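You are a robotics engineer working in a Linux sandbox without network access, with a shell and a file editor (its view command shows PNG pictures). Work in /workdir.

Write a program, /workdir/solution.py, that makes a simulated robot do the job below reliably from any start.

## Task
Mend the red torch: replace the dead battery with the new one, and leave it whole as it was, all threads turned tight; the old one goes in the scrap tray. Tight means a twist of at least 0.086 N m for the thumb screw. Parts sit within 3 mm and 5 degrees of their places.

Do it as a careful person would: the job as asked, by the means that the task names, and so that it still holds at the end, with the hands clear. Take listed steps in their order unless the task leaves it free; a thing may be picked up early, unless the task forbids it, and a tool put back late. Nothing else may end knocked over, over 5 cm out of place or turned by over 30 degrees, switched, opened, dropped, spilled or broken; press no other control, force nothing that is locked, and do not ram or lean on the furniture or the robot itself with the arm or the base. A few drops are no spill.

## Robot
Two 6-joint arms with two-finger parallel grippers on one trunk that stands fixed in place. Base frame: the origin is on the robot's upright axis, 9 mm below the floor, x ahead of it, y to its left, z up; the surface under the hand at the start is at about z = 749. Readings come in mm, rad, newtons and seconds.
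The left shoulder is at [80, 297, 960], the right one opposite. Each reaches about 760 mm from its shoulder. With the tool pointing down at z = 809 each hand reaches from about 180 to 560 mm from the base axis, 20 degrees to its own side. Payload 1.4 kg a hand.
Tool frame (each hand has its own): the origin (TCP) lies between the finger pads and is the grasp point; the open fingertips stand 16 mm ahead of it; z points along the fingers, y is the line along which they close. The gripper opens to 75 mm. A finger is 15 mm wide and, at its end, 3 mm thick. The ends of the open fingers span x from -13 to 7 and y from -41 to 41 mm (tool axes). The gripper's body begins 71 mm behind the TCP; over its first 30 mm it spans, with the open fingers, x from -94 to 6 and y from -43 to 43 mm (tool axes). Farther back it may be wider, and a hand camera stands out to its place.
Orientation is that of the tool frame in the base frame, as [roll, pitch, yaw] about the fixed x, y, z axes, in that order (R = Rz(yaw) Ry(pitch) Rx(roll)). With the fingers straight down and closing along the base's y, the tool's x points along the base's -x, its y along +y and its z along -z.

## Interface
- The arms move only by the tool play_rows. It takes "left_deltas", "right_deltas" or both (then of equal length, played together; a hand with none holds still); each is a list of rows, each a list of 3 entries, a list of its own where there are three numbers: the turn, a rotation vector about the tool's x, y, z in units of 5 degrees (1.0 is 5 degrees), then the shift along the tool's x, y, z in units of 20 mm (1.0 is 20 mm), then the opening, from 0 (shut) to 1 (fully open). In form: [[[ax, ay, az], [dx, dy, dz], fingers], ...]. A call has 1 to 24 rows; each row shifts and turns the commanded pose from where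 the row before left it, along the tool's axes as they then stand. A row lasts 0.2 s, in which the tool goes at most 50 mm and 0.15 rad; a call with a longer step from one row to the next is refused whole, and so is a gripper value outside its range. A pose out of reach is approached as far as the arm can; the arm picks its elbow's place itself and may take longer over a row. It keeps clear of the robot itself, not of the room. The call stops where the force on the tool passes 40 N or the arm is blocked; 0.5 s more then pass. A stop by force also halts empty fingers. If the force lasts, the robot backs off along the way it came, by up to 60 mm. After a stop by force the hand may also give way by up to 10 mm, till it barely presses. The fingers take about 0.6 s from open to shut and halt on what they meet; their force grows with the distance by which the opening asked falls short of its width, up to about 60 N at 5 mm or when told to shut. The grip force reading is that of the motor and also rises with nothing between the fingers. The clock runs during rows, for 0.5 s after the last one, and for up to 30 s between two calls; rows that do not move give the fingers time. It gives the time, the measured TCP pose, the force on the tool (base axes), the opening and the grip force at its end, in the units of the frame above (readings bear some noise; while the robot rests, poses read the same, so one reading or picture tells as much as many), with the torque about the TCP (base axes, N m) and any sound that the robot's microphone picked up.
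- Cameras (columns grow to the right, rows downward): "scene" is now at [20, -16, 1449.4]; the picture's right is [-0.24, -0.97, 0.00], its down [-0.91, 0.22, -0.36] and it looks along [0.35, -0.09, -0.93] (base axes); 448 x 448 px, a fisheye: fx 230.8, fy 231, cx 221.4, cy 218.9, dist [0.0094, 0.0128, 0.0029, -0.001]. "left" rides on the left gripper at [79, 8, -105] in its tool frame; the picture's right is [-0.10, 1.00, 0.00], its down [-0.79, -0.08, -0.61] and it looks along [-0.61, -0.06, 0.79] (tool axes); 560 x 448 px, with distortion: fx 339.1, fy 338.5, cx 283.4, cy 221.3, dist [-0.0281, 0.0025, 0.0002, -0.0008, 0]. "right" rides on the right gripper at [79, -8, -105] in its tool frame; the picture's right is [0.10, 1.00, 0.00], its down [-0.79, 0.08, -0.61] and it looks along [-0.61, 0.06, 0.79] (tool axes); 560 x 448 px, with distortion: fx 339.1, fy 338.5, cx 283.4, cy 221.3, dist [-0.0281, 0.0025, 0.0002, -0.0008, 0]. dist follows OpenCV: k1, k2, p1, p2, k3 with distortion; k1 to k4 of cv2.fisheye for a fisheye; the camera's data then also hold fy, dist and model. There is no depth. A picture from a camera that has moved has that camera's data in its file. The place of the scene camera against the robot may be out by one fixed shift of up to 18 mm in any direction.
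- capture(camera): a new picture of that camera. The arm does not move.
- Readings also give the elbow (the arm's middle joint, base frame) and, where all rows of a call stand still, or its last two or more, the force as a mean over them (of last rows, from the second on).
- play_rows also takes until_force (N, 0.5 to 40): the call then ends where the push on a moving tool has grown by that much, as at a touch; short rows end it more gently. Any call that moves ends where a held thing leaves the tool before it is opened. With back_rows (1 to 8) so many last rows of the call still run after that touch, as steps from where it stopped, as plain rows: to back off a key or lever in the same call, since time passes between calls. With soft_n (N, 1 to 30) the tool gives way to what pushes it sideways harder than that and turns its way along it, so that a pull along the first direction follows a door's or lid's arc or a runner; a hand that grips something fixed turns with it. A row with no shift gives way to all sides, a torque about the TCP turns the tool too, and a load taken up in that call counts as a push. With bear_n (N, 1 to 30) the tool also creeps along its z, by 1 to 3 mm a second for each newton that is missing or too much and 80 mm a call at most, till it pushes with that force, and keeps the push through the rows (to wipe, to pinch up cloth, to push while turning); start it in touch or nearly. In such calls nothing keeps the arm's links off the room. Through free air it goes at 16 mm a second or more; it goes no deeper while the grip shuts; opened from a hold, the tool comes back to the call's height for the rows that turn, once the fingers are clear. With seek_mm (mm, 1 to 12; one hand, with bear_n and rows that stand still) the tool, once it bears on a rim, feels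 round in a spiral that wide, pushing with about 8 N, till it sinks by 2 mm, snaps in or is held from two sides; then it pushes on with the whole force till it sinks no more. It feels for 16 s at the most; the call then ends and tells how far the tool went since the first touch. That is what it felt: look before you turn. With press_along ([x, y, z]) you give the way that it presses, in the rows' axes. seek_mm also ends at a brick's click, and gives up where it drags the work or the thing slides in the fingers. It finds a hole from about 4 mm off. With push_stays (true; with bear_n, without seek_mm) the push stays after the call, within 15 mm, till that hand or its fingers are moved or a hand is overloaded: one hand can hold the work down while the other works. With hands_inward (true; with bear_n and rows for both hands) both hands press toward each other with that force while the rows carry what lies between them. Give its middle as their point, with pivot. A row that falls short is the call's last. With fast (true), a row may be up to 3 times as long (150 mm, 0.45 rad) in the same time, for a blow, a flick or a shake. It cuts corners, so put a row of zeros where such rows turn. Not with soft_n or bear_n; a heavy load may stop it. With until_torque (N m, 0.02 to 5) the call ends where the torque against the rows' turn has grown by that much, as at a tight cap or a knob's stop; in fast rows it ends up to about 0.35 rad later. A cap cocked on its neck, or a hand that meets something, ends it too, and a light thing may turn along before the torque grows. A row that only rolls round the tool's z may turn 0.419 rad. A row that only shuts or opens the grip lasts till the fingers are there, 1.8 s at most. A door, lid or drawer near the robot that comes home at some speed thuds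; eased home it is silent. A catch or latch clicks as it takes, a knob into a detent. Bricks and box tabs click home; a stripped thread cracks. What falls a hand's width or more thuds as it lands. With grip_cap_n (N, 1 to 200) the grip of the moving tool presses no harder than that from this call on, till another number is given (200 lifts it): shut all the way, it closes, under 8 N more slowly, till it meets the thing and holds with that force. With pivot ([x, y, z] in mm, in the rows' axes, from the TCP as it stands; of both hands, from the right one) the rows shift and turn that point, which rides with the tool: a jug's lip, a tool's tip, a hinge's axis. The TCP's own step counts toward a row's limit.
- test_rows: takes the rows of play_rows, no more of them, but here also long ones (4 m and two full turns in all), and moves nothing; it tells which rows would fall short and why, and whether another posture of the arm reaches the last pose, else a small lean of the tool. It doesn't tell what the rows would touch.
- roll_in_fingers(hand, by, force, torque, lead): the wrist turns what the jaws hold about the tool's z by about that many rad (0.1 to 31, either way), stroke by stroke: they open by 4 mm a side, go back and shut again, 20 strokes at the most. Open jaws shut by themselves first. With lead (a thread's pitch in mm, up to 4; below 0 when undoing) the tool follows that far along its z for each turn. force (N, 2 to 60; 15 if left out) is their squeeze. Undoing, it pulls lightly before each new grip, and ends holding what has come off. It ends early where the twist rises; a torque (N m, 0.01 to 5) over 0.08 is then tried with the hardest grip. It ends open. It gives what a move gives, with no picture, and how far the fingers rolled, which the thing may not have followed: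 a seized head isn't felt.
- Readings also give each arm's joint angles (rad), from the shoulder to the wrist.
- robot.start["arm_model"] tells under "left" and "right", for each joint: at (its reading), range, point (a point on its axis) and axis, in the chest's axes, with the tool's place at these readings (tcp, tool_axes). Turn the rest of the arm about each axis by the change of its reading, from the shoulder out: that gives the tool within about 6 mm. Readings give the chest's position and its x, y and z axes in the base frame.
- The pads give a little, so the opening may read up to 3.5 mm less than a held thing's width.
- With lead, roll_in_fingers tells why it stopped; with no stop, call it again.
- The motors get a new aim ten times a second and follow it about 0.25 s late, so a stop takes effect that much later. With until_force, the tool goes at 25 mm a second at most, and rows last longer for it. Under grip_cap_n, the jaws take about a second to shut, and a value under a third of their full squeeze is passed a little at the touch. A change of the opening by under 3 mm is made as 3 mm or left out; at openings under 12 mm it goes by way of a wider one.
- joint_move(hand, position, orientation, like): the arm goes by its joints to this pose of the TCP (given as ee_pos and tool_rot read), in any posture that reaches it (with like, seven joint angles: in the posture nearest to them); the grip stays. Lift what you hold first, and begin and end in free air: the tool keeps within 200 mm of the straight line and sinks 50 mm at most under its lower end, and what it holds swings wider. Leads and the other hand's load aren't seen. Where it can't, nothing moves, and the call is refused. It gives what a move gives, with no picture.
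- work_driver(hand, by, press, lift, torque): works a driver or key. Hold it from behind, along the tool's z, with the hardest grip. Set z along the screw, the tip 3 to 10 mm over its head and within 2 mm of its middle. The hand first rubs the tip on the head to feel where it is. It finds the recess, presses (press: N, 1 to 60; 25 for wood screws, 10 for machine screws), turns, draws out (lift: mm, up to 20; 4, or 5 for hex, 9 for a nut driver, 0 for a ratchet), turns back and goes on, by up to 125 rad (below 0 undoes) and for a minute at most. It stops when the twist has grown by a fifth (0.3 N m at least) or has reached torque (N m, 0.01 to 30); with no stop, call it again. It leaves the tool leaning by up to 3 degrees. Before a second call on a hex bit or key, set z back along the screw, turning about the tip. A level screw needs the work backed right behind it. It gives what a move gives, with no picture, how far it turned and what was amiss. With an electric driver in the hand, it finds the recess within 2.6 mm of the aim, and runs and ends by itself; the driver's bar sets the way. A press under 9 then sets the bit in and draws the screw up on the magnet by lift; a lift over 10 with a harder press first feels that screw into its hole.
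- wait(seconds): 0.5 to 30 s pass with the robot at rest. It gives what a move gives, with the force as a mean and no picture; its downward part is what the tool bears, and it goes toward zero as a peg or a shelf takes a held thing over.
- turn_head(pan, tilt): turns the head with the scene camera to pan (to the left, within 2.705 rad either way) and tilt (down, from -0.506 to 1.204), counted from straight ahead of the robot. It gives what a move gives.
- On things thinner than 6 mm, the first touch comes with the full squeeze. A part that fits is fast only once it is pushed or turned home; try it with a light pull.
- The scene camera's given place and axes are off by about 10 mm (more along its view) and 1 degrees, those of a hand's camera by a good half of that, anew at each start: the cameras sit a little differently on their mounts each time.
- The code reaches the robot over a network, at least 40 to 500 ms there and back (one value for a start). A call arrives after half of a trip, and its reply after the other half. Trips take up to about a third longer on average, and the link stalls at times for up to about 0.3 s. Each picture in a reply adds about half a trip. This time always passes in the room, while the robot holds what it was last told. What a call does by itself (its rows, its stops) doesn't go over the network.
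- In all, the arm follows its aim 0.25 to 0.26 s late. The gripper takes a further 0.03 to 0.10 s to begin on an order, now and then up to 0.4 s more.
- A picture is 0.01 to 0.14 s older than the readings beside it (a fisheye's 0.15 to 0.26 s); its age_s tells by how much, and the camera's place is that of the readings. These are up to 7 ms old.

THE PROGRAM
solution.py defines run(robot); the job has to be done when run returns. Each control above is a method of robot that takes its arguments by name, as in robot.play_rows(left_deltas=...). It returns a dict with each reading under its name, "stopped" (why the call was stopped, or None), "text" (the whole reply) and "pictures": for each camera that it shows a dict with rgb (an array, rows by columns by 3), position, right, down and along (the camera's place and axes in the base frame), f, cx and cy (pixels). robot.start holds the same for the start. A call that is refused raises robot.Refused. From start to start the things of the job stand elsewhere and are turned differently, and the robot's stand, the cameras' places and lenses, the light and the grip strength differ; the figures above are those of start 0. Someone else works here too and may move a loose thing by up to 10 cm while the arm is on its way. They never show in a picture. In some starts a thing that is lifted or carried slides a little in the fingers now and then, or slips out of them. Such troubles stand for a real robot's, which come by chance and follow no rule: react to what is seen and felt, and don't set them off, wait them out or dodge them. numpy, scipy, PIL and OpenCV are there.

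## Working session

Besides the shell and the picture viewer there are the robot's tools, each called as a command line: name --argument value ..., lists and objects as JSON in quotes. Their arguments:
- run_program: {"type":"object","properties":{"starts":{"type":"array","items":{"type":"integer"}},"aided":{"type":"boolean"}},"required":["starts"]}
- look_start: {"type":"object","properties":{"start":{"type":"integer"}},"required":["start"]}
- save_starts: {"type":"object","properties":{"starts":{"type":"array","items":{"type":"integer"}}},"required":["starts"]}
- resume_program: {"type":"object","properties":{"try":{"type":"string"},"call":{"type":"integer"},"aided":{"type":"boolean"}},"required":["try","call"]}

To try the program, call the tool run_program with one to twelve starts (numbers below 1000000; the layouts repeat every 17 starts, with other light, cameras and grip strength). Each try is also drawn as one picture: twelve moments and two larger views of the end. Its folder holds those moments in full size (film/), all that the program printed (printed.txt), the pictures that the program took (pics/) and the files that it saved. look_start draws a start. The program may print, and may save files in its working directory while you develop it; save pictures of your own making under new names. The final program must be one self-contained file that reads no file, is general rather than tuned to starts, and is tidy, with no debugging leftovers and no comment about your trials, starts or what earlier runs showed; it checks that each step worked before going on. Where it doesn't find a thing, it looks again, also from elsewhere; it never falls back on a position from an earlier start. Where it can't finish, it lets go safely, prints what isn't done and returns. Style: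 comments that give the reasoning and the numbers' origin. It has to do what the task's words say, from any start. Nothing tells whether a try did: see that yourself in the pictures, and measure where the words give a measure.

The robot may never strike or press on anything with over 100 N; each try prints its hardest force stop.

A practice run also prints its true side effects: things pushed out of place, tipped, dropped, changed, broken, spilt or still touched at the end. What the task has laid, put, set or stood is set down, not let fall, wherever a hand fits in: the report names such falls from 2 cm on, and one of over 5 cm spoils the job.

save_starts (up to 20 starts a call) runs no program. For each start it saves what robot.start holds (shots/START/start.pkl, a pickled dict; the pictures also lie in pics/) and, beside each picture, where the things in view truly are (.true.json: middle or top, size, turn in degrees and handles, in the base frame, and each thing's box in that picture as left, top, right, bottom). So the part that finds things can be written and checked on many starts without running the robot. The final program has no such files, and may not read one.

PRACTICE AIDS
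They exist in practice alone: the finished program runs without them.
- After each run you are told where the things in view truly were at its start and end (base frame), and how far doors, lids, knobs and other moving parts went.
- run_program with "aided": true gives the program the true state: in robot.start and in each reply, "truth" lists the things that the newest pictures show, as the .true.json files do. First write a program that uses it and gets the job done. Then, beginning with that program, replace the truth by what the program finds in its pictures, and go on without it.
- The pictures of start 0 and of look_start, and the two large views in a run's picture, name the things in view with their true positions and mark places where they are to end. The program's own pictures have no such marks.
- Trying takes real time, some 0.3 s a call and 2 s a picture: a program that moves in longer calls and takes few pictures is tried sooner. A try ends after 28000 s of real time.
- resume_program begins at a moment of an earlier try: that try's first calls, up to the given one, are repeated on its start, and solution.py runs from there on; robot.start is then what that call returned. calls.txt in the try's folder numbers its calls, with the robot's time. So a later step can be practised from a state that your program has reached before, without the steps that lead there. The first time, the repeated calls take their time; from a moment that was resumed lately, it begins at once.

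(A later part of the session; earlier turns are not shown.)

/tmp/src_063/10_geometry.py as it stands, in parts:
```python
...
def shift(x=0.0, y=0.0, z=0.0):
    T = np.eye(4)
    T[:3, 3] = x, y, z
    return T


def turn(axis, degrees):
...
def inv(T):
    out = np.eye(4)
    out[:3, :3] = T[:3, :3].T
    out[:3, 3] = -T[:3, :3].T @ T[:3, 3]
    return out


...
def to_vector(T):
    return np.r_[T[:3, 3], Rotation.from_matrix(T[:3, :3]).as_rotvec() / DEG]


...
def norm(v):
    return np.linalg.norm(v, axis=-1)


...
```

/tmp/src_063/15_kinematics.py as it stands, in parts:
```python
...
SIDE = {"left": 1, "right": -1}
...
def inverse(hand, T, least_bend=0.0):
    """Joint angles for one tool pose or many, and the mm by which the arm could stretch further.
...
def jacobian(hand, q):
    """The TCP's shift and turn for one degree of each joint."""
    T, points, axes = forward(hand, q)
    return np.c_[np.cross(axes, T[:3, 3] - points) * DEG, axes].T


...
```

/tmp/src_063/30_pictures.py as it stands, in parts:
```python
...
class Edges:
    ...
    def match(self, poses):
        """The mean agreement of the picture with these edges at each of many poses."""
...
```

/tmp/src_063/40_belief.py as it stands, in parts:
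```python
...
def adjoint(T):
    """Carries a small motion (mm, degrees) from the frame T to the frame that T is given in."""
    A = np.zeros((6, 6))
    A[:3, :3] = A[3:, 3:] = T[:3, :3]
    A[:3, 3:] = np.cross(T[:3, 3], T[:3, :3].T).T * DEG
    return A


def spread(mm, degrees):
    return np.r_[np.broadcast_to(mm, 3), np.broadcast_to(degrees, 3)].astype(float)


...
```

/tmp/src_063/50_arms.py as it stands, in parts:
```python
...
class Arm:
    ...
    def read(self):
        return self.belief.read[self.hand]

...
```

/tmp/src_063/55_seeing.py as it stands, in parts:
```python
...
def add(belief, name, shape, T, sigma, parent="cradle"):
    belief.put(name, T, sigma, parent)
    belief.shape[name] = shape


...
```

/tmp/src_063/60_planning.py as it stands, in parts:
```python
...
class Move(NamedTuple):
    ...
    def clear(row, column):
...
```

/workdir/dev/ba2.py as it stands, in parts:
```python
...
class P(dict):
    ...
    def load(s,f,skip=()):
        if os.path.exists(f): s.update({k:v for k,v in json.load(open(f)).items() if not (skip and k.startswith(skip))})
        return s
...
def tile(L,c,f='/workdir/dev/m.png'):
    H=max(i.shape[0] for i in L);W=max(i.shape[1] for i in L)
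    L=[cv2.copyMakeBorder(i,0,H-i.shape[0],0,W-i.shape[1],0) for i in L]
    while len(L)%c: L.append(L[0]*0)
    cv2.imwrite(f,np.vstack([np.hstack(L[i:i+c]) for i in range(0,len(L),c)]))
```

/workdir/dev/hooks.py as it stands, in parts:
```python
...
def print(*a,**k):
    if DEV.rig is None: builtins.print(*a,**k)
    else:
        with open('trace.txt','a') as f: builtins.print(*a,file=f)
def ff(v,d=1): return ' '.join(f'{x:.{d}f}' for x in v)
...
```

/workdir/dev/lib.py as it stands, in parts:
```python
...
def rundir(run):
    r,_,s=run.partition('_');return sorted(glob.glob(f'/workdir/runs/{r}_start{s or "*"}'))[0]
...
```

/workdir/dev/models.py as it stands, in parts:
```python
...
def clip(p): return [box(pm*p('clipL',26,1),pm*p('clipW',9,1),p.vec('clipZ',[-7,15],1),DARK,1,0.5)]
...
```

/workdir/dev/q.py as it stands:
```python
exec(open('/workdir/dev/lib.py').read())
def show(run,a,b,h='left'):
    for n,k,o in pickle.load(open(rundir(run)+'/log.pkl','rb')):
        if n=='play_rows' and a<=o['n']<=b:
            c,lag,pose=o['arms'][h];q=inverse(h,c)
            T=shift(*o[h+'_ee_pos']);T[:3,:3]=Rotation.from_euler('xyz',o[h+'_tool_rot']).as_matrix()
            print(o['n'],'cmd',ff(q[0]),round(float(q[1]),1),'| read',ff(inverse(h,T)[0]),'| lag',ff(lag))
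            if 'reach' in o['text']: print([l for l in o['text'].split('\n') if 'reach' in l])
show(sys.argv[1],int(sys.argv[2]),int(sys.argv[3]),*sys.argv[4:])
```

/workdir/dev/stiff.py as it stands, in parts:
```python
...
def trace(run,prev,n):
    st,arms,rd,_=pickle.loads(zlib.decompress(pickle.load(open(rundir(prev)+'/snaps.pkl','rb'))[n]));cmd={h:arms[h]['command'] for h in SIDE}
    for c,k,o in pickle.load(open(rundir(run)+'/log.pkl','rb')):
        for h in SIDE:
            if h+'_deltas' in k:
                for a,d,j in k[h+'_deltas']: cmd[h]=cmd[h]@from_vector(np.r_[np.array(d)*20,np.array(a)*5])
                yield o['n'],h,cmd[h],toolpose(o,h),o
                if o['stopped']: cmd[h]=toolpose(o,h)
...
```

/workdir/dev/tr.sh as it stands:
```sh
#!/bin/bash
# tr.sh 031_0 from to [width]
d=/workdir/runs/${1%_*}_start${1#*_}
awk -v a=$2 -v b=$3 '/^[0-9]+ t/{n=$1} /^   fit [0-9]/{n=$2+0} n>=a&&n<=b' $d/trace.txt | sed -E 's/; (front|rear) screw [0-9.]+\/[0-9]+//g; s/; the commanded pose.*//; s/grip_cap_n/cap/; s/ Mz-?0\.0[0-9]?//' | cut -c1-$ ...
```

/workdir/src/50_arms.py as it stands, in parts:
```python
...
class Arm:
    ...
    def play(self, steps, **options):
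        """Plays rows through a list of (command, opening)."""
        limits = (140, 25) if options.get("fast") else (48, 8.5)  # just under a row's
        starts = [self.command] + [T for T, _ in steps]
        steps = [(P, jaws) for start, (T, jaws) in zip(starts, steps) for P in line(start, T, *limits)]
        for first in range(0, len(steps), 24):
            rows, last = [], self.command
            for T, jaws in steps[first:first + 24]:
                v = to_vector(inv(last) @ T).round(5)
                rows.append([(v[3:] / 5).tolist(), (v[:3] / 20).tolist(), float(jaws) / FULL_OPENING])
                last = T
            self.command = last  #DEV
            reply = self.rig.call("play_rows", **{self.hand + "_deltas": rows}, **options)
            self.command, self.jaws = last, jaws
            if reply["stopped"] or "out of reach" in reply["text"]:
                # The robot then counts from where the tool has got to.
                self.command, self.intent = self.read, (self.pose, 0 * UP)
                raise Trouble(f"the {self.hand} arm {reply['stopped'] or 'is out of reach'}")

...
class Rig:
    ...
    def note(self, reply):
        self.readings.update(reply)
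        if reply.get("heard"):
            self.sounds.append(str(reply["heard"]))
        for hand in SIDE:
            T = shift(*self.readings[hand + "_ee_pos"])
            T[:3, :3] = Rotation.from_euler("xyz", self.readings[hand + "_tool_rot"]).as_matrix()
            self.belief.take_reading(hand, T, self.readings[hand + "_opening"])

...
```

```bash
cd /workdir && dev/tr.sh 063_0 412 446 150; echo; dev/tr.sh 063_10 513 523 150
```

```text
412 t630 L2  tip[5.9 4.6 59.1] r[-0.0 18.1 1.3] push[-0.5 -0.1 0.5] o55.6 g30 
413 t631 L1  tip[5.0 3.0 59.5] r[-0.0 17.7 1.5] push[-0.1 -0.3 0.0] o55.6 g29 
414 t632 L1  tip[5.3 2.2 59.6] r[0.1 17.9 1.1] push[-0.1 0.1 -0.1] o55.6 g29 
415 t633 L1  tip[5.6 2.8 59.6] r[-0.1 17.7 1.5] push[-0.0 -0.3 -0.0] o55.6 g29 
   > hover 1.5 1.1 16.5 0.4 -0.1 0.1
416 t635 L4  tip[4.1 2.6 48.2] r[0.2 17.8 1.1] push[0.0 0.1 -0.5] o55.6 g30 
   > down 5.06
417 t636 L3  tip[4.9 1.7 47.7] r[0.1 17.7 1.3] push[1.2 0.4 -3.7] o55.6 g29 
   > down 4.58
418 t642 L24  tip[4.9 2.2 47.3] r[0.3 17.8 1.0] push[0.5 0.4 -1.7] o55.6 g29 
419 t643 L1  tip[5.5 1.6 46.9] r[0.2 17.8 1.0] push[1.1 0.6 -3.3] o55.6 g29 
   > rubbed 3.78
420 t644 L3  tip[4.2 -0.1 43.2] r[0.0 17.5 0.6] push[0.1 0.4 -3.2] o55.6 g29 
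421 t645 L1  tip[4.5 -0.9 43.7] r[-0.0 17.6 0.6] push[0.1 0.1 -0.1] o55.6 g29 
422 t646 L2  tip[4.0 -0.7 43.3] r[0.0 17.4 0.5] push[0.1 0.1 -0.0] o69.6 g0 
423 t648 L2  tip[1.8 -1.1 87.0] r[0.1 17.2 0.2] push[0.0 0.1 0.4] o69.6 g0 
   fit 424l 0.88 z3.3 cradle 0.94/70 [0.4 0.3 -0.3 0.0 -0.0 -0.1]; block 0.00/0; body 0.76/55; cover 0.91/313; clip 0.80/97
   fit 424l 0.92 z0.6 cover 0.92/327 [-0.5 0.2 0.4 0.0 0.2 -0.0]
   > off seat cover True 0.2 -2.0 1.0 -0.5 0.2 1.0
Trying to put the cover back: the cover isn't on its seat.
   > at lay_in
== SNAP 424 trouble (646 s)
425 t650 L2  tip[1.3 -1.0 86.9] r[0.2 17.1 0.2] push[-0.0 0.0 0.4] o74.8 g0 
426 t651 L3  tip[1.7 -0.0 135.7] r[0.2 16.8 0.1] push[0.2 0.0 0.4] o74.8 g0 
   > slid 0.55
   > plan cover ('left', (0, 0, 0), (0, 0), 33, '1 2 -1')
427 t654 L7  tip[0.6 1.7 116.9] r[0.3 -0.0 -0.5] push[0.1 0.0 -1.3] o66.0 g0 
   fit 428l 0.90 z2.5 cradle 0.95/100 [0.7 -0.9 -0.3 -0.1 -0.0 0.0]; block 0.00/0; body 0.75/75; cover 0.95/239; clip 0.80/89
429 t655 L2  tip[1.6 0.9 85.6] r[0.3 0.1 -0.3] push[-0.1 -0.2 -0.0] o66.0 g0 
   fit 430l 0.85 z1.3 cradle 0.89/76 [0.3 -0.0 -0.3 0.0 -0.0 0.0]; block 0.00/0; body 0.78/78; cover 0.90/226; clip 0.74/110
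431 t657 L4  tip[1.9 1.5 46.1] r[0.4 0.1 -0.4] push[-0.0 -0.1 -0.3] o66.0 g0 
432 t658 L1  tip[1.2 -0.5 44.7] r[0.3 -0.1 -0.5] push[-0.1 -0.0 0.3] o66.0 g0 
433 t660 L2 cap=30 tip[0.6 -0.5 45.0] r[0.3 -0.4 -0.5] push[0.2 -0.0 -0.0] o55.6 g29 
434 t661 L3  tip[0.9 -1.5 102.4] r[0.4 -0.6 -0.3] push[0.2 0.1 -1.2] o55.6 g30 
435 t663 L4  tip[1.6 4.2 81.1] r[-0.8 -0.1 0.0] push[-0.0 -0.1 -0.7] o55.6 g29 
   fit 436l 0.73 z2.0 cradle 0.00/0 [-0.9 0.6 -0.3 0.0 0.1 0.1]; block 0.00/0; body 0.73/112
   fit 436l 0.88 z1.2 cover 0.88/293 [-0.1 0.0 -0.4 -0.1 0.7 -0.2]
437 t664 L2  tip[2.5 2.1 63.8] r[-0.2 0.6 0.2] push[-0.1 0.1 -0.6] o55.6 g29 
438 t665 L1  tip[2.3 2.4 64.2] r[-0.0 0.7 0.2] push[-0.1 0.0 -0.6] o55.6 g30 
439 t666 L1  tip[2.0 2.3 63.7] r[-0.0 0.6 0.2] push[-0.1 0.1 -0.5] o55.6 g30 
440 t667 L1  tip[2.1 2.9 63.7] r[-0.4 0.6 0.2] push[-0.0 -0.0 -0.5] o55.6 g30 
   fit 441l 0.95 z1.4 cradle 0.83/12 [0.1 -0.2 0.1 -0.0 -0.1 0.2]; block 0.00/0; body 0.96/105
   fit 441l 0.89 z0.4 cover 0.89/264 [-0.1 0.0 -0.0 0.0 0.3 -0.0]
442 t669 L1  tip[1.9 2.7 62.4] r[-0.1 0.9 0.4] push[-0.1 0.0 -0.7] o55.6 g30 
443 t670 L1  tip[1.5 2.9 62.2] r[-0.1 0.9 0.2] push[-0.0 0.1 -0.6] o55.6 g30 
444 t671 L1  tip[1.3 3.4 62.3] r[0.0 0.8 0.3] push[0.0 0.0 -0.7] o55.6 g30 
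445 t672 L1  tip[2.0 3.0 62.6] r[-0.1 1.1 0.5] push[-0.2 -0.1 -0.7] o55.6 g30 
   > hover 2.1 1.0 17.8 0.3 -0.5 0.0
446 t673 L5  tip[2.0 2.8 52.3] r[-0.1 1.3 0.4] push[-0.3 0.1 -1.3] o55.6 g30 
   > down 7.4

513 t879 L1  tip[0.6 1.1 61.3] r[-0.9 30.1 0.7] push[0.2 -0.0 -0.4] o55.8 g30 
514 t880 L1  tip[1.7 0.1 61.1] r[-0.6 30.3 0.4] push[-0.1 0.1 -0.2] o55.8 g30 
   > hover 2.1 -0.7 17.5 0.0 -0.3 -0.0
515 t882 L5  tip[1.8 0.8 48.6] r[-0.6 30.4 0.2] push[-0.1 0.2 -0.2] o55.8 g30 
   > down 4.99
516 t883 L3  tip[2.5 0.6 47.5] r[-0.6 30.7 0.5] push[0.3 0.3 -1.5] o55.8 g30 
   > down 3.88
517 t889 L24  tip[3.4 2.0 48.1] r[-0.7 30.8 0.7] push[-0.1 0.1 -0.7] o55.8 g30 
518 t890 L1  tip[3.4 1.8 47.6] r[-0.6 30.6 0.6] push[0.4 0.4 -1.5] o55.8 g30 
   > rubbed 3.96
519 t892 L3  tip[3.0 1.4 47.1] r[-0.7 30.6 0.6] push[0.0 0.2 -3.7] o55.8 g30 
520 t893 L1  tip[4.3 0.7 48.2] r[-0.8 30.9 0.8] push[-0.3 -0.2 0.1] o55.8 g30 
521 t894 L2  tip[2.8 0.8 45.0] r[-0.6 30.6 0.3] push[-0.3 0.0 0.7] o69.7 g0 
522 t896 L2  tip[-0.2 -2.0 83.3] r[-0.4 29.9 -0.2] push[-0.6 -0.3 1.6] o69.7 g0 
   fit 523l 0.85 z4.0 cradle 0.90/25 [0.1 -1.1 -0.4 -0.1 -0.0 -0.0]; block 0.00/0; body 0.36/28; cover 0.87/285; clip 0.97/123
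   fit 523l 0.86 z2.6 cover 0.86/277 [3.3 -0.2 1.7 -0.6 0.2 0.1]
   > off seat cover True 2.1 -0.2 1.5 -0.5 0.1 0.1
Trying to put the cover back: the cover isn't on its seat.
   > at lay_in
== SNAP 523 trouble (842 s)
```

```bash
cd /workdir && for d in runs/05[4-9]* runs/06*; do awk -v d=$d '/> plan cover/{s=""} /> (hover|down|rubbed)/{sub(/^ +> /,"");s=s" | "$0} /off seat cover/{sub(/^ +> off seat cover/,"");print substr(d,6,3) substr(d,15) s" =>"$0}' $d/trace.txt; done 2>/dev/null | sed 's/hover/h/g; s/down/d/g; s/rubbed/r/g'; ls runs/063_start10/fit_05[012]*.jpg
```

```text
0541 | h -0.3 -0.1 15.3 -0.1 -0.0 0.2 | d 7.66 => True -0.5 0.3 0.5 -0.1 -0.1 0.1
0595 | h 0.9 0.9 17.6 0.0 -0.2 0.1 | d 4.97 => True -3.3 -0.4 3.7 -2.6 -0.0 0.3
0595 | h -0.3 0.4 16.4 0.2 0.2 -0.1 | d 12.18 | r 5.28 => True 0.3 -1.1 0.3 -0.7 -0.1 0.3
0596 | h -0.2 -1.4 18.1 -0.4 -0.1 0.1 | d 6.16 => True -1.2 0.5 0.6 -0.3 0.0 -0.1
0630 | h 3.1 2.0 19.8 0.2 -0.3 -0.1 | d 11.49 | r 10.66 | h 2.8 1.4 18.5 0.1 -0.3 0.0 | d 11.89 | r 11.59 | h 1.5 1.1 16.5 0.4 -0.1 0.1 | d 5.06 | d 4.58 | r 3.78 => True 0.2 -2.0 1.0 -0.5 0.2 1.0
0630 | h 2.1 1.0 17.8 0.3 -0.5 0.0 | d 7.4 | r 5.73 | d 1.65 => True 0.8 -1.7 -0.1 0.1 -0.1 0.4
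0631 | h -0.3 0.9 17.6 0.1 -0.1 -0.2 | d 4.75 | d 2.84 | r -0.45 => True -0.3 0.1 -0.1 -0.1 -0.1 -0.3
06310 | h 0.4 0.1 19.3 -0.1 -0.0 -0.1 | d 13.81 | r 13.08 | h -0.6 2.5 14.3 0.0 -0.2 0.1 | d 12.99 | r 13.2 | h -0.7 0.6 16.1 0.0 0.1 -0.2 | d 13.34 | r 13.2 | h 2.1 -0.7 17.5 0.0 -0.3 -0.0 | d 4.99 | d 3.88 | r 3.96 => True 2.1 -0.2 1.5 -0.5 0.1 0.1
06310 | h 1.0 -1.1 14.8 -0.1 0.0 0.0 | d 5.31 | d 1.0 => True -0.4 0.1 0.5 -0.5 -0.1 -0.0
06311 | h -1.2 0.7 18.2 -0.0 0.1 0.3 | d 4.26 | d 3.67 | r 0.14 => True -0.4 -0.3 0.8 -0.6 0.0 0.1
06313 | h -1.9 -0.4 13.8 -0.0 0.5 0.1 | d 4.58 | d 4.29 | r 0.32 => True -0.4 -0.5 0.2 -0.3 -0.2 0.1
06314 | h 0.2 0.1 17.5 0.0 -0.0 0.2 | d 4.54 | d 4.36 | r 0.75 => True -0.6 -0.4 -0.0 -0.1 -0.3 -0.1
runs/063_start10/fit_0510.jpg
runs/063_start10/fit_0523.jpg
runs/063_start10/fit_0527.jpg
runs/063_start10/fit_0529.jpg
```

```bash
cd /workdir && dev/tr.sh 063_0 372 411 130 | sed -E 's/ o55.*//'; python3 -c "
import cv2,numpy as np
a=[cv2.imread(f'runs/063_start10/fit_{n:04d}.jpg') for n in (510,523)]
cv2.imwrite('dev/m.png',cv2.resize(np.hstack(a),None,fx=.7,fy=.7,interpolation=cv2.INTER_AREA))"
```

```text
372 t573 L2  tip[14.7 1.0 102.4] r[0.1 0.3 0.2] push[-0.2 -0.1 -0.7] o47.2 g0 
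   fit 373l 0.90 z1.0 cradle 0.97/107 [-0.1 -0.3 0.4 -0.0 0.0 0.0]; block 0.00/0; body 0.87/239
   fit 373l 1.00 z0.7 lamp 1.00/180 [-0.4 0.1 0.6 -0.5 -0.3 -0.0]
   > off seat lamp True 0.9 0.1 0.6 -0.5 -0.2 -0.0
== SNAP 373 10 side lamp back (541 s)
   > plan cover ('left', (0, 0, 0), (0, 0), 44, '3 0 0')
374 t577 L9  tip[-21.1 -146.4 72.7] r[0.0 0.5 -0.3] push[-0.2 -0.1 1.1] o75.0 g0 
   fit 375l 0.64 z2.4 cradle 0.85/155 [0.4 -1.0 0.0 -0.1 -0.0 -0.1]; block 0.00/0; body 0.25/72
   fit 375l 0.95 z0.5 cover 0.95/312 [0.6 0.2 -0.1 -0.0 -0.0 0.0]
376 t578 L2  tip[-22.1 -146.7 47.2] r[0.6 0.4 -0.0] push[-0.0 -0.2 -0.5] o75.0 g0 
   fit 377l 0.67 z1.8 cradle 0.91/176 [-0.1 -0.7 -0.3 -0.1 0.0 -0.0]; block 0.00/0; body 0.12/67
   fit 377l 0.91 z0.6 cover 0.91/292 [-0.1 -0.2 -0.3 -0.0 -0.0 0.0]
378 t580 L4  tip[-22.2 -147.1 6.7] r[0.2 0.3 -0.2] push[0.0 -0.2 -0.3] o75.0 g0 
379 t582 L2 cap=30 tip[-22.5 -147.3 5.7] r[0.3 0.1 -0.3] push[0.1 -0.1 0.3]
380 t584 L2  tip[-20.1 -146.3 36.1] r[0.3 0.3 -0.3] push[0.0 -0.0 -1.4]
381 t587 L10  tip[8.5 1.0 83.6] r[-0.0 0.2 0.2] push[0.1 0.2 -2.1]
   fit 382l 0.53 z3.8 cradle 0.00/77 [-1.2 2.0 -0.0 0.2 0.1 0.1]; block 0.00/0; body 0.92/100
   fit 382l 0.73 z1.2 cover 0.73/271 [0.1 -0.1 -0.1 -0.3 0.5 0.0]
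383 t588 L2  tip[6.9 2.4 67.5] r[-0.2 0.7 0.5] push[0.1 0.3 -2.3]
384 t589 L1  tip[6.5 2.1 68.5] r[-0.1 1.2 0.7] push[-0.3 0.1 -2.4]
385 t590 L1  tip[6.5 3.0 68.0] r[-0.0 1.2 0.7] push[-0.2 0.1 -2.2]
386 t591 L1  tip[6.4 2.8 67.6] r[-0.1 0.9 0.6] push[-0.0 0.2 -2.2]
   fit 387l 0.79 z2.5 cradle 0.00/19 [-1.2 0.5 -0.5 -0.0 0.1 0.0]; block 0.00/0; body 0.92/106
   fit 387l 0.84 z0.9 cover 0.84/239 [-0.1 -0.0 -0.0 -0.0 0.5 0.0]
388 t593 L1  tip[7.0 2.9 68.0] r[0.1 1.5 0.7] push[0.0 0.3 -3.3]
389 t594 L1  tip[5.9 3.2 64.4] r[-0.0 1.3 0.7] push[-0.0 -0.0 -1.7]
390 t594 L1  tip[6.0 3.0 64.6] r[0.0 1.3 0.7] push[0.0 -0.0 -1.8]
391 t596 L1  tip[5.7 3.0 64.4] r[-0.1 1.2 0.5] push[0.1 0.1 -1.8]
   > hover 3.1 2.0 19.8 0.2 -0.3 -0.1
392 t597 L5  tip[6.7 2.6 56.1] r[-0.1 1.3 0.6] push[0.2 0.3 -3.4]
   > down 11.49
393 t603 L24  tip[8.1 1.1 55.8] r[0.5 1.8 -0.1] push[-0.4 0.8 -1.6] Mz0.11
394 t604 L1  tip[8.2 1.1 55.2] r[0.4 2.2 0.2] push[-0.6 0.6 -2.8]
   > rubbed 10.66
395 t605 L1  tip[2.8 -2.2 59.9] r[0.3 0.8 -0.5] push[-0.1 0.7 0.9]
396 t606 L1  tip[5.2 1.3 62.8] r[-0.3 1.5 0.4] push[-0.4 -0.0 -0.1]
397 t607 L1  tip[4.1 -0.2 62.8] r[-0.1 1.1 0.4] push[-0.1 0.0 -0.1] Mz-0.1
398 t608 L1  tip[3.8 0.8 63.0] r[0.0 1.1 0.4] push[-0.1 0.0 -0.2]
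   fit 399l 0.58 z2.5 cradle 0.13/87 [-0.2 -0.4 -0.0 -0.0 0.0 -0.0]; block 0.00/0; body 0.96/101
   fit 399l 0.35 NO z2.1 cover 0.35/235 [-0.8 0.0 -0.4 0.0 0.7 -0.0]
   fit 399l 0.85 z2.6 cover 0.85/301 [0.2 -0.0 0.8 -0.3 -11.5 -0.2]
400 t611 L2  tip[4.9 3.7 66.2] r[0.2 9.9 1.6] push[0.4 0.1 -3.0]
401 t612 L1  tip[5.2 3.1 63.7] r[-0.1 9.9 1.6] push[0.1 -0.1 -1.8]
402 t613 L1  tip[5.3 2.8 61.7] r[-0.3 9.7 1.0] push[0.1 0.2 -1.0]
403 t614 L1  tip[5.4 3.4 62.0] r[-0.0 9.7 1.1] push[0.1 0.1 -1.1]
   > hover 2.8 1.4 18.5 0.1 -0.3 0.0
404 t616 L5  tip[6.0 3.5 55.4] r[-0.0 9.9 1.2] push[0.6 0.5 -3.8]
   > down 11.89
405 t622 L24  tip[10.2 3.9 55.6] r[-0.2 10.8 1.2] push[-0.6 0.3 -1.3]
406 t623 L1  tip[10.3 3.5 55.1] r[-0.2 10.8 1.2] push[-0.0 0.6 -3.2]
   > rubbed 11.59
407 t624 L1  tip[5.9 -0.5 57.9] r[-0.2 10.1 0.4] push[-0.9 -0.0 2.0]
408 t624 L1  tip[3.3 0.5 60.1] r[-0.1 9.4 0.6] push[-0.1 -0.1 0.7]
409 t625 L1  tip[3.4 0.4 60.6] r[-0.1 9.4 0.4] push[-0.0 0.1 0.4]
410 t626 L1  tip[3.2 0.6 60.4] r[-0.0 9.4 0.4] push[-0.1 0.0 0.5]
   fit 411l 0.50 z2.2 cradle 0.01/95 [-0.0 0.3 0.1 0.0 -0.0 0.0]; block 0.00/0; body 0.92/107
   fit 411l 0.15 NO z2.8 cover 0.15/327 [-0.9 -0.0 -0.8 0.1 0.6 0.0]
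   fit 411l 0.79 z2.7 cover 0.79/325 [0.0 0.1 -0.2 0.0 -11.8 0.0]
```

View /workdir/dev/m.png

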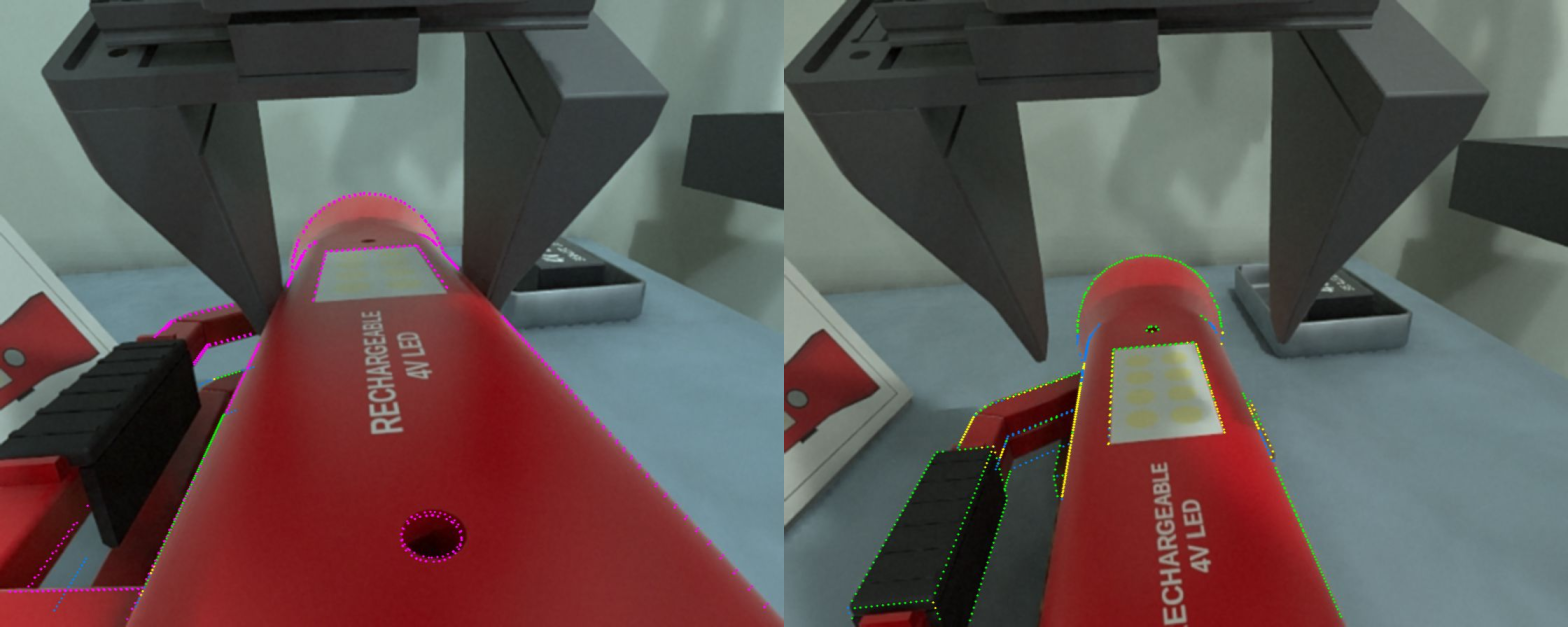

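```bash
cd /workdir && python3 dev/q.py 063_0 376 403 | awk 'NR%2==1' ; python3 -c "
import cv2,numpy as np
a=[cv2.imread(f'runs/063_start0/fit_{n:04d}.jpg') for n in (387,399)]
cv2.imwrite('dev/m.png',cv2.resize(np.hstack(a),None,fx=.6,fy=.6,interpolation=cv2.INTER_AREA))"
```

```text
376 cmd 43.9 30.8 106.2 42.7 88.6 -4.5 159.0 | read 43.2 30.3 105.2 43.1 88.8 -4.8 | lag -0.5 -0.0 -1.0 0.4 -0.0 -0.3
379 cmd 44.0 36.1 108.7 35.0 88.1 -4.7 167.3 | read 43.2 35.8 107.6 35.5 88.5 -5.1 | lag -0.5 -0.1 -1.0 0.4 0.2 -0.3
381 cmd 24.5 41.3 79.5 58.8 89.0 -24.4 82.7 | read 24.4 41.7 76.9 60.1 89.0 -24.2 | lag -0.6 -0.1 -1.0 0.6 0.1 -0.3
384 cmd 24.4 41.2 82.5 54.2 89.1 -24.2 90.0 | read 24.0 41.3 81.0 55.2 89.1 -24.6 | lag -0.4 0.1 -1.0 1.0 0.2 -0.2
386 cmd 24.4 42.1 82.5 54.2 89.1 -24.1 90.0 | read 23.9 41.8 80.5 55.6 89.1 -24.7 | lag -0.4 -0.3 -1.0 1.0 0.2 -0.2
389 cmd 24.1 41.9 83.6 53.0 88.7 -24.4 92.8 | read 23.8 41.5 81.7 54.3 89.1 -24.7 | lag -0.3 -0.5 -1.0 1.0 0.2 -0.2
391 cmd 24.1 42.0 83.5 53.0 88.5 -24.3 92.7 | read 23.8 41.6 81.5 54.5 88.9 -24.8 | lag -0.3 -0.5 -1.0 1.0 0.4 -0.2
393 cmd 24.0 42.5 84.2 51.7 88.4 -24.6 94.5 | read 23.8 42.4 82.2 52.8 88.0 -24.2 | lag -0.3 -0.5 -1.0 1.0 0.4 -0.2
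395 cmd 24.3 41.1 83.5 53.5 88.7 -24.6 92.7 | read 23.9 41.8 82.4 54.2 88.1 -24.3 | lag -0.3 -0.5 -1.0 1.0 0.4 -0.2
397 cmd 24.4 41.2 83.5 53.4 89.1 -24.2 92.7 | read 24.1 41.3 82.5 54.0 88.8 -24.5 | lag -0.3 -0.4 -1.0 0.8 0.0 -0.2
400 cmd 22.5 33.8 95.7 40.3 85.3 -25.9 126.3 | read 22.4 33.4 94.2 41.7 85.7 -25.5 | lag -0.3 -0.4 -1.0 0.8 0.0 -0.2
402 cmd 22.6 34.7 95.6 40.1 85.0 -26.1 126.2 | read 22.3 34.2 94.1 41.6 85.2 -26.1 | lag -0.2 -0.8 -1.0 0.9 0.2 0.0
```

View /workdir/dev/m.png

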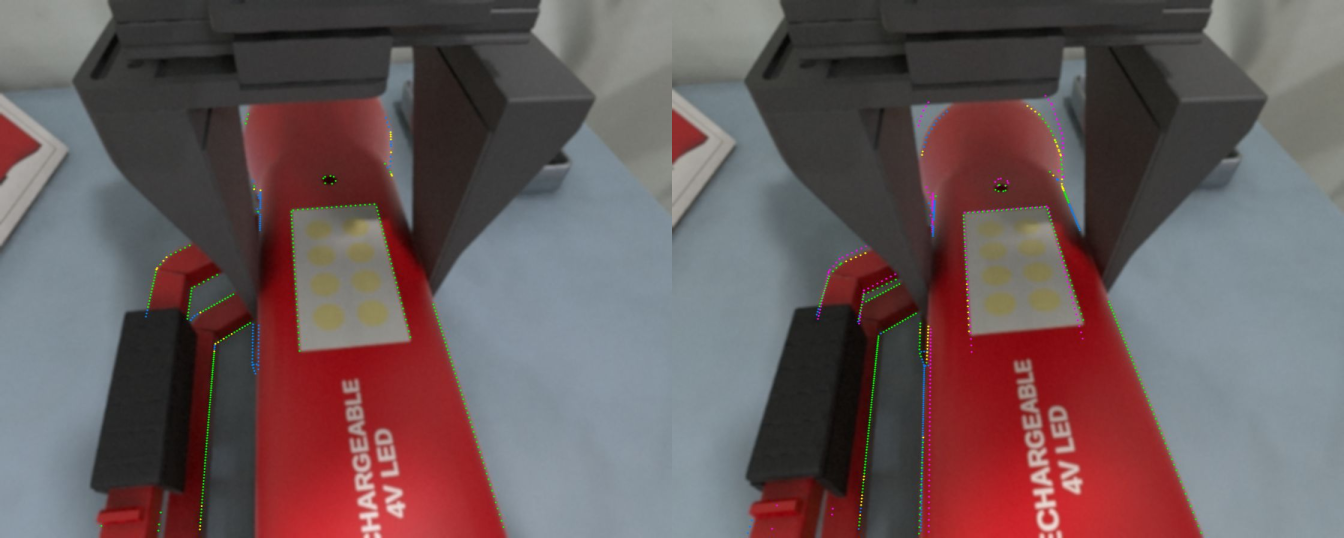

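```bash
cd /workdir && cat > /tmp/lag.py <<'E'
exec(open('/workdir/dev/lib.py').read())
for d in sorted(glob.glob('/workdir/runs/063*')+glob.glob('/workdir/runs/059*')+glob.glob('/workdir/runs/054*')):
    try: L=pickle.load(open(d+'/log.pkl','rb'))
    except Exception: continue
    out=d[14:17]+'_'+d[23:]
    for h in SIDE:
        lags=[];prev=None
        for n,k,o in L:
            if n=='play_rows' and h+'_deltas' in k:
                lag=o['arms'][h][1]
                if prev is None or (lag!=prev).any(): lags.append(lag)
                prev=lag
        lags=np.array(lags)
        if len(lags)>20: out+=f' {h[0]} {len(lags)} sat% '+ff(100*(abs(lags)>.99).mean(0),0)+' med '+ff(np.median(lags,0))
    print(out)
E
python3 /tmp/lag.py
```

```text
054_0 l 69 sat% 0 0 0 0 0 0 med 0.1 0.1 -0.1 -0.0 -0.1 0.0
054_1 l 146 sat% 0 3 7 5 0 0 med 0.1 0.0 -0.3 0.4 -0.0 -0.0
054_10 l 25 sat% 0 0 0 0 0 0 med 0.1 0.0 0.2 -0.2 0.0 0.1 r 41 sat% 0 0 0 0 0 0 med 0.1 -0.0 0.1 0.0 0.0 0.1
054_3 l 63 sat% 0 0 0 0 0 0 med 0.0 -0.0 -0.1 0.1 0.0 -0.1
054_5 l 90 sat% 0 0 1 0 0 0 med 0.1 -0.0 0.1 -0.1 -0.0 0.3
054_6 l 82 sat% 0 0 4 0 0 0 med 0.0 -0.0 -0.0 -0.0 -0.1 -0.1 r 33 sat% 0 0 0 0 0 0 med 0.0 -0.0 0.1 0.0 0.0 -0.0
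054_7 l 58 sat% 0 0 0 0 0 0 med -0.1 0.2 -0.1 -0.1 -0.0 -0.1
054_9 l 71 sat% 0 0 0 0 0 0 med 0.1 0.0 0.3 -0.3 -0.0 -0.0
059_10 l 58 sat% 0 5 10 7 0 0 med -0.0 0.1 0.0 0.0 -0.0 -0.0 r 74 sat% 0 1 9 0 0 0 med -0.0 -0.2 0.4 -0.2 -0.0 -0.1
059_12 l 108 sat% 0 5 12 7 0 0 med 0.0 -0.0 -0.2 0.4 -0.0 0.1 r 24 sat% 0 0 12 0 0 0 med 0.0 0.0 -0.1 0.1 -0.1 0.0
059_2 l 70 sat% 0 0 0 0 0 0 med 0.0 0.0 -0.0 -0.0 0.0 0.0
059_3 l 78 sat% 0 0 0 0 0 0 med -0.0 -0.0 -0.1 0.1 0.0 0.0
059_5 l 159 sat% 0 0 7 1 0 0 med 0.2 -0.0 0.1 -0.1 0.1 0.3
059_6 l 146 sat% 0 0 3 0 0 0 med 0.0 -0.0 -0.0 0.0 -0.0 0.0
063_0 l 277 sat% 0 0 41 8 0 0 med -0.2 -0.1 -0.9 0.4 -0.0 -0.1
063_1 l 185 sat% 0 0 2 1 0 0 med 0.0 -0.1 -0.0 0.1 0.0 0.0 r 33 sat% 0 0 0 0 0 0 med 0.0 -0.1 0.1 -0.0 -0.0 -0.0
063_10 l 244 sat% 0 2 20 20 0 0 med 0.1 -0.0 0.8 -0.8 0.1 0.1 r 115 sat% 0 0 0 0 0 0 med 0.0 -0.1 0.2 -0.0 -0.0 -0.0
063_11 l 198 sat% 0 0 1 0 0 0 med 0.2 0.2 -0.2 -0.1 -0.1 0.2 r 35 sat% 0 0 0 0 0 0 med -0.0 -0.2 0.3 -0.0 -0.0 -0.0
063_13 l 237 sat% 0 0 8 0 0 0 med -0.2 -0.2 0.4 -0.3 0.1 -0.1
063_14 l 201 sat% 0 0 0 0 0 0 med -0.1 -0.1 0.2 -0.1 -0.1 -0.1 r 26 sat% 0 0 0 0 0 0 med -0.0 -0.1 0.0 -0.0 -0.0 -0.1
063_15 l 42 sat% 0 0 0 0 0 0 med 0.0 0.0 -0.0 0.0 0.1 0.0
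063_3 l 87 sat% 0 0 0 0 0 0 med -0.0 0.1 0.1 -0.1 -0.1 -0.1
```

```bash
cd /workdir && cat > /tmp/lag2.py <<'E'
exec(open('/workdir/dev/lib.py').read())
texts=set()
for run in sys.argv[1:]:
    L=pickle.load(open(rundir(run)+'/log.pkl','rb'))
    for h in SIDE:
        seg=[];prev=None;out=[]
        def flush():
            if len(seg)>5:
                A=np.vstack([a for a,_ in seg]);y=np.concatenate([b for _,b in seg]);w=np.tile([1,1,1,4,4,4],len(seg))
                x=np.linalg.lstsq(A*w[:,None],y*w,rcond=None)[0]
                out.append(f'({len(seg)}) ['+ff(x)+'] rms '+ff([np.sqrt(np.median(((A@x-y).reshape(-1,6)[:,:3]**2).sum(1)))]))
            seg.clear()
        at=np.array([400,0,850.])
        for n,k,o in L:
            if n=='play_rows' and h+'_deltas' in k:
                c,lag,_=o['arms'][h]
                T=shift(*o[h+'_ee_pos']);T[:3,:3]=Rotation.from_euler('xyz',o[h+'_tool_rot']).as_matrix()
                if o['stopped'] or 'out of reach' in o['text']:
                    flush();out.append(f"<{o['n']} {(o['stopped'] or 'x: reach').split(':')[1][:22]}>");at=T[:3,3]
                    import re;texts.add(re.sub(r'[\d.]+','#',str(o['stopped'])).replace('right','left'))
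                elif prev is not None and (lag!=prev).any(): seg.append((adjoint(inv(c)@shift(*at)),to_vector(inv(c)@T)))
                prev=lag
        flush();print(run,h[0],' '.join(out))
for t in texts: print(t)
E
python3 /tmp/lag2.py 063_0 063_10 063_13 063_14
```

```text
063_0 l (58) [-0.3 -0.5 -0.3 0.0 0.0 -0.1] rms 1.8 <185  reach> <188  reach> (212) [3.7 0.7 2.6 -0.2 -0.6 0.2] rms 2.6 <687  the torque grew by th>
063_0 r (16) [5.8 8.8 13.4 2.8 -1.7 -0.1] rms 22.5
063_10 l (238) [-1.8 -0.3 -3.7 0.2 0.0 -0.1] rms 3.1 <850  the torque grew by th>
063_10 r (109) [-0.7 0.7 2.3 0.2 -0.2 0.1] rms 2.4 <752  the torque grew by th> <769  the torque grew by th>
063_13 l (211) [0.4 2.3 -0.4 0.1 -0.0 0.1] rms 2.3 <594  the torque grew by th> (15) [-0.1 0.5 0.4 0.3 -0.0 0.6] rms 1.0 <660  the torque grew by th> (10) [1.2 0.1 -0.6 0.1 0.2 0.6] rms 1.6
063_13 r (16) [9.8 6.8 17.9 2.5 -2.4 -0.3] rms 20.8
063_14 l (87) [-0.5 1.1 0.9 -0.1 0.2 0.0] rms 2.0 <314  reach> <317  reach> (89) [-0.2 0.8 -0.9 -0.1 0.1 0.0] rms 2.0 <564  the torque grew by th> (17) [-1.7 -1.5 0.3 0.0 0.3 0.5] rms 1.0 <642  the torque grew by th>
063_14 r (25) [6.4 6.9 15.9 2.2 -1.1 -0.4] rms 15.1
None
stopped in row # (left hand): the torque grew by the amount asked; the commanded pose is now the measured one
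```

```bash
cd /workdir && cat > /tmp/lag3.py <<'E'
exec(open('/workdir/dev/lib.py').read())
seqs=[]
for d in sorted(glob.glob('/workdir/runs/063*')+glob.glob('/workdir/runs/059*')):
    L=pickle.load(open(d+'/log.pkl','rb'))
    for h in SIDE:
        seg=[];prev=None
        for n,k,o in L:
            if n=='play_rows' and h+'_deltas' in k:
                c,lag,_=o['arms'][h]
                T=shift(*o[h+'_ee_pos']);T[:3,:3]=Rotation.from_euler('xyz',o[h+'_tool_rot']).as_matrix()
                if not(o['stopped'] or 'out of reach' in o['text']):
                    seg.append([inverse(h,c)[0],inverse(h,T)[0],lag,o[h+'_grip_force']<5 or o[h+'_opening']<40,len(k[h+'_deltas'])])
        seqs.append((h,[(a[0],a[1],a[4]) for a,b in zip(seg,seg[1:]) if (a[2]!=b[2]).any() and a[3]]))
def run(mode,g,lim):
    E=[]
    for h,s in seqs:
        x=np.zeros(6)
        for c,r,n in s:
            J=jacobian(h,c);d=r-c
            if mode=='joint': e=J@(d-x);x=np.clip(x+g*(d-x),-lim,lim)
            else:
                if mode=='rad': R=turn('z',SIDE[h]*c[0])[:3,:3];J=np.vstack([R@J[:3],R@J[3:]])
                e=J@d-x;x=np.clip(x+g*e,-spread(lim,1.2),spread(lim,1.2))
            E.append((norm(e[:3]),n))
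    E=np.array(E);print(mode,g,lim,'long',ff(np.percentile(E[E[:,1]>5,0],[50,90,99]),2),'short',ff(np.percentile(E[E[:,1]<=5,0],[50,90,99]),2))
run('joint',.35,1);run('joint',.35,2.5);run('cart',.35,8);run('rad',.35,8);run('cart',.2,8);run('cart',.5,8)
E
python3 /tmp/lag3.py
```

```text
joint 0.35 1 long 2.37 4.37 6.26 short 2.20 4.68 9.61
joint 0.35 2.5 long 2.41 4.45 6.25 short 2.07 4.22 7.70
cart 0.35 8 long 2.31 4.01 6.19 short 2.02 4.08 6.88
rad 0.35 8 long 2.32 4.20 6.37 short 2.04 4.11 6.88
cart 0.2 8 long 2.19 3.81 5.30 short 2.10 4.01 6.51
cart 0.5 8 long 2.45 4.30 6.14 short 1.98 4.18 7.08
```

```bash
cd /workdir && cat > dev/ins.py <<'E'
import sys,glob,re,collections
out=collections.defaultdict(list)
for p in sys.argv[1:]:
  for d in sorted(glob.glob(f'/workdir/runs/{p}*')):
    s=''
    for l in open(d+'/trace.txt'):
        m=re.match(r'   > (hover|down|rubbed) (.*)',l)
        if m: s+='|' if m[1]=='hover' else f' {m[1][0]}{float(m[2]):.0f}'
        m=re.match(r'== SNAP \d+ (\d+) ',l)
        if m:
            if s: out[int(m[1])].append(s[1:].replace(' ',''))
            s=''
for k in sorted(out): print(k,' '.join(out[k]))
E
python3 dev/ins.py 059 06
```

```text
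2 d21 d20 d18 d19 d19 d19 d17 d18 d21r20 d17 d18 d16 d18
3 d20 d20 d24r23|d23r19 d20 d19 d19 d16 d19 d17 d16 d17 d17 d17
8 d23 d23 d21 d21 d21 d22 d22 d19 d20 d20
9 d2 d7r3 d3d2 d5r1d1 d2d1 d8r7|d2d1 d2d1 d2d2 d5d4r4
10 d1 d4 d5r4d-0 d0d-0 d6r2d2r-0 d3d-0 d5d1 d0d0
11 d5|d12r5 d6 d11r11|d12r12|d5d5r4|d7r6d2 d5d3r-0 d14r13|d13r13|d13r13|d5d4r4|d5d1 d4d4r0 d5d4r0 d5d4r1
13 d25 d29r29|d29r24 d24 d24 d22 d25 d23
14 d23 d24 d31r24 d23 d23 d29r30|d24 d24
```

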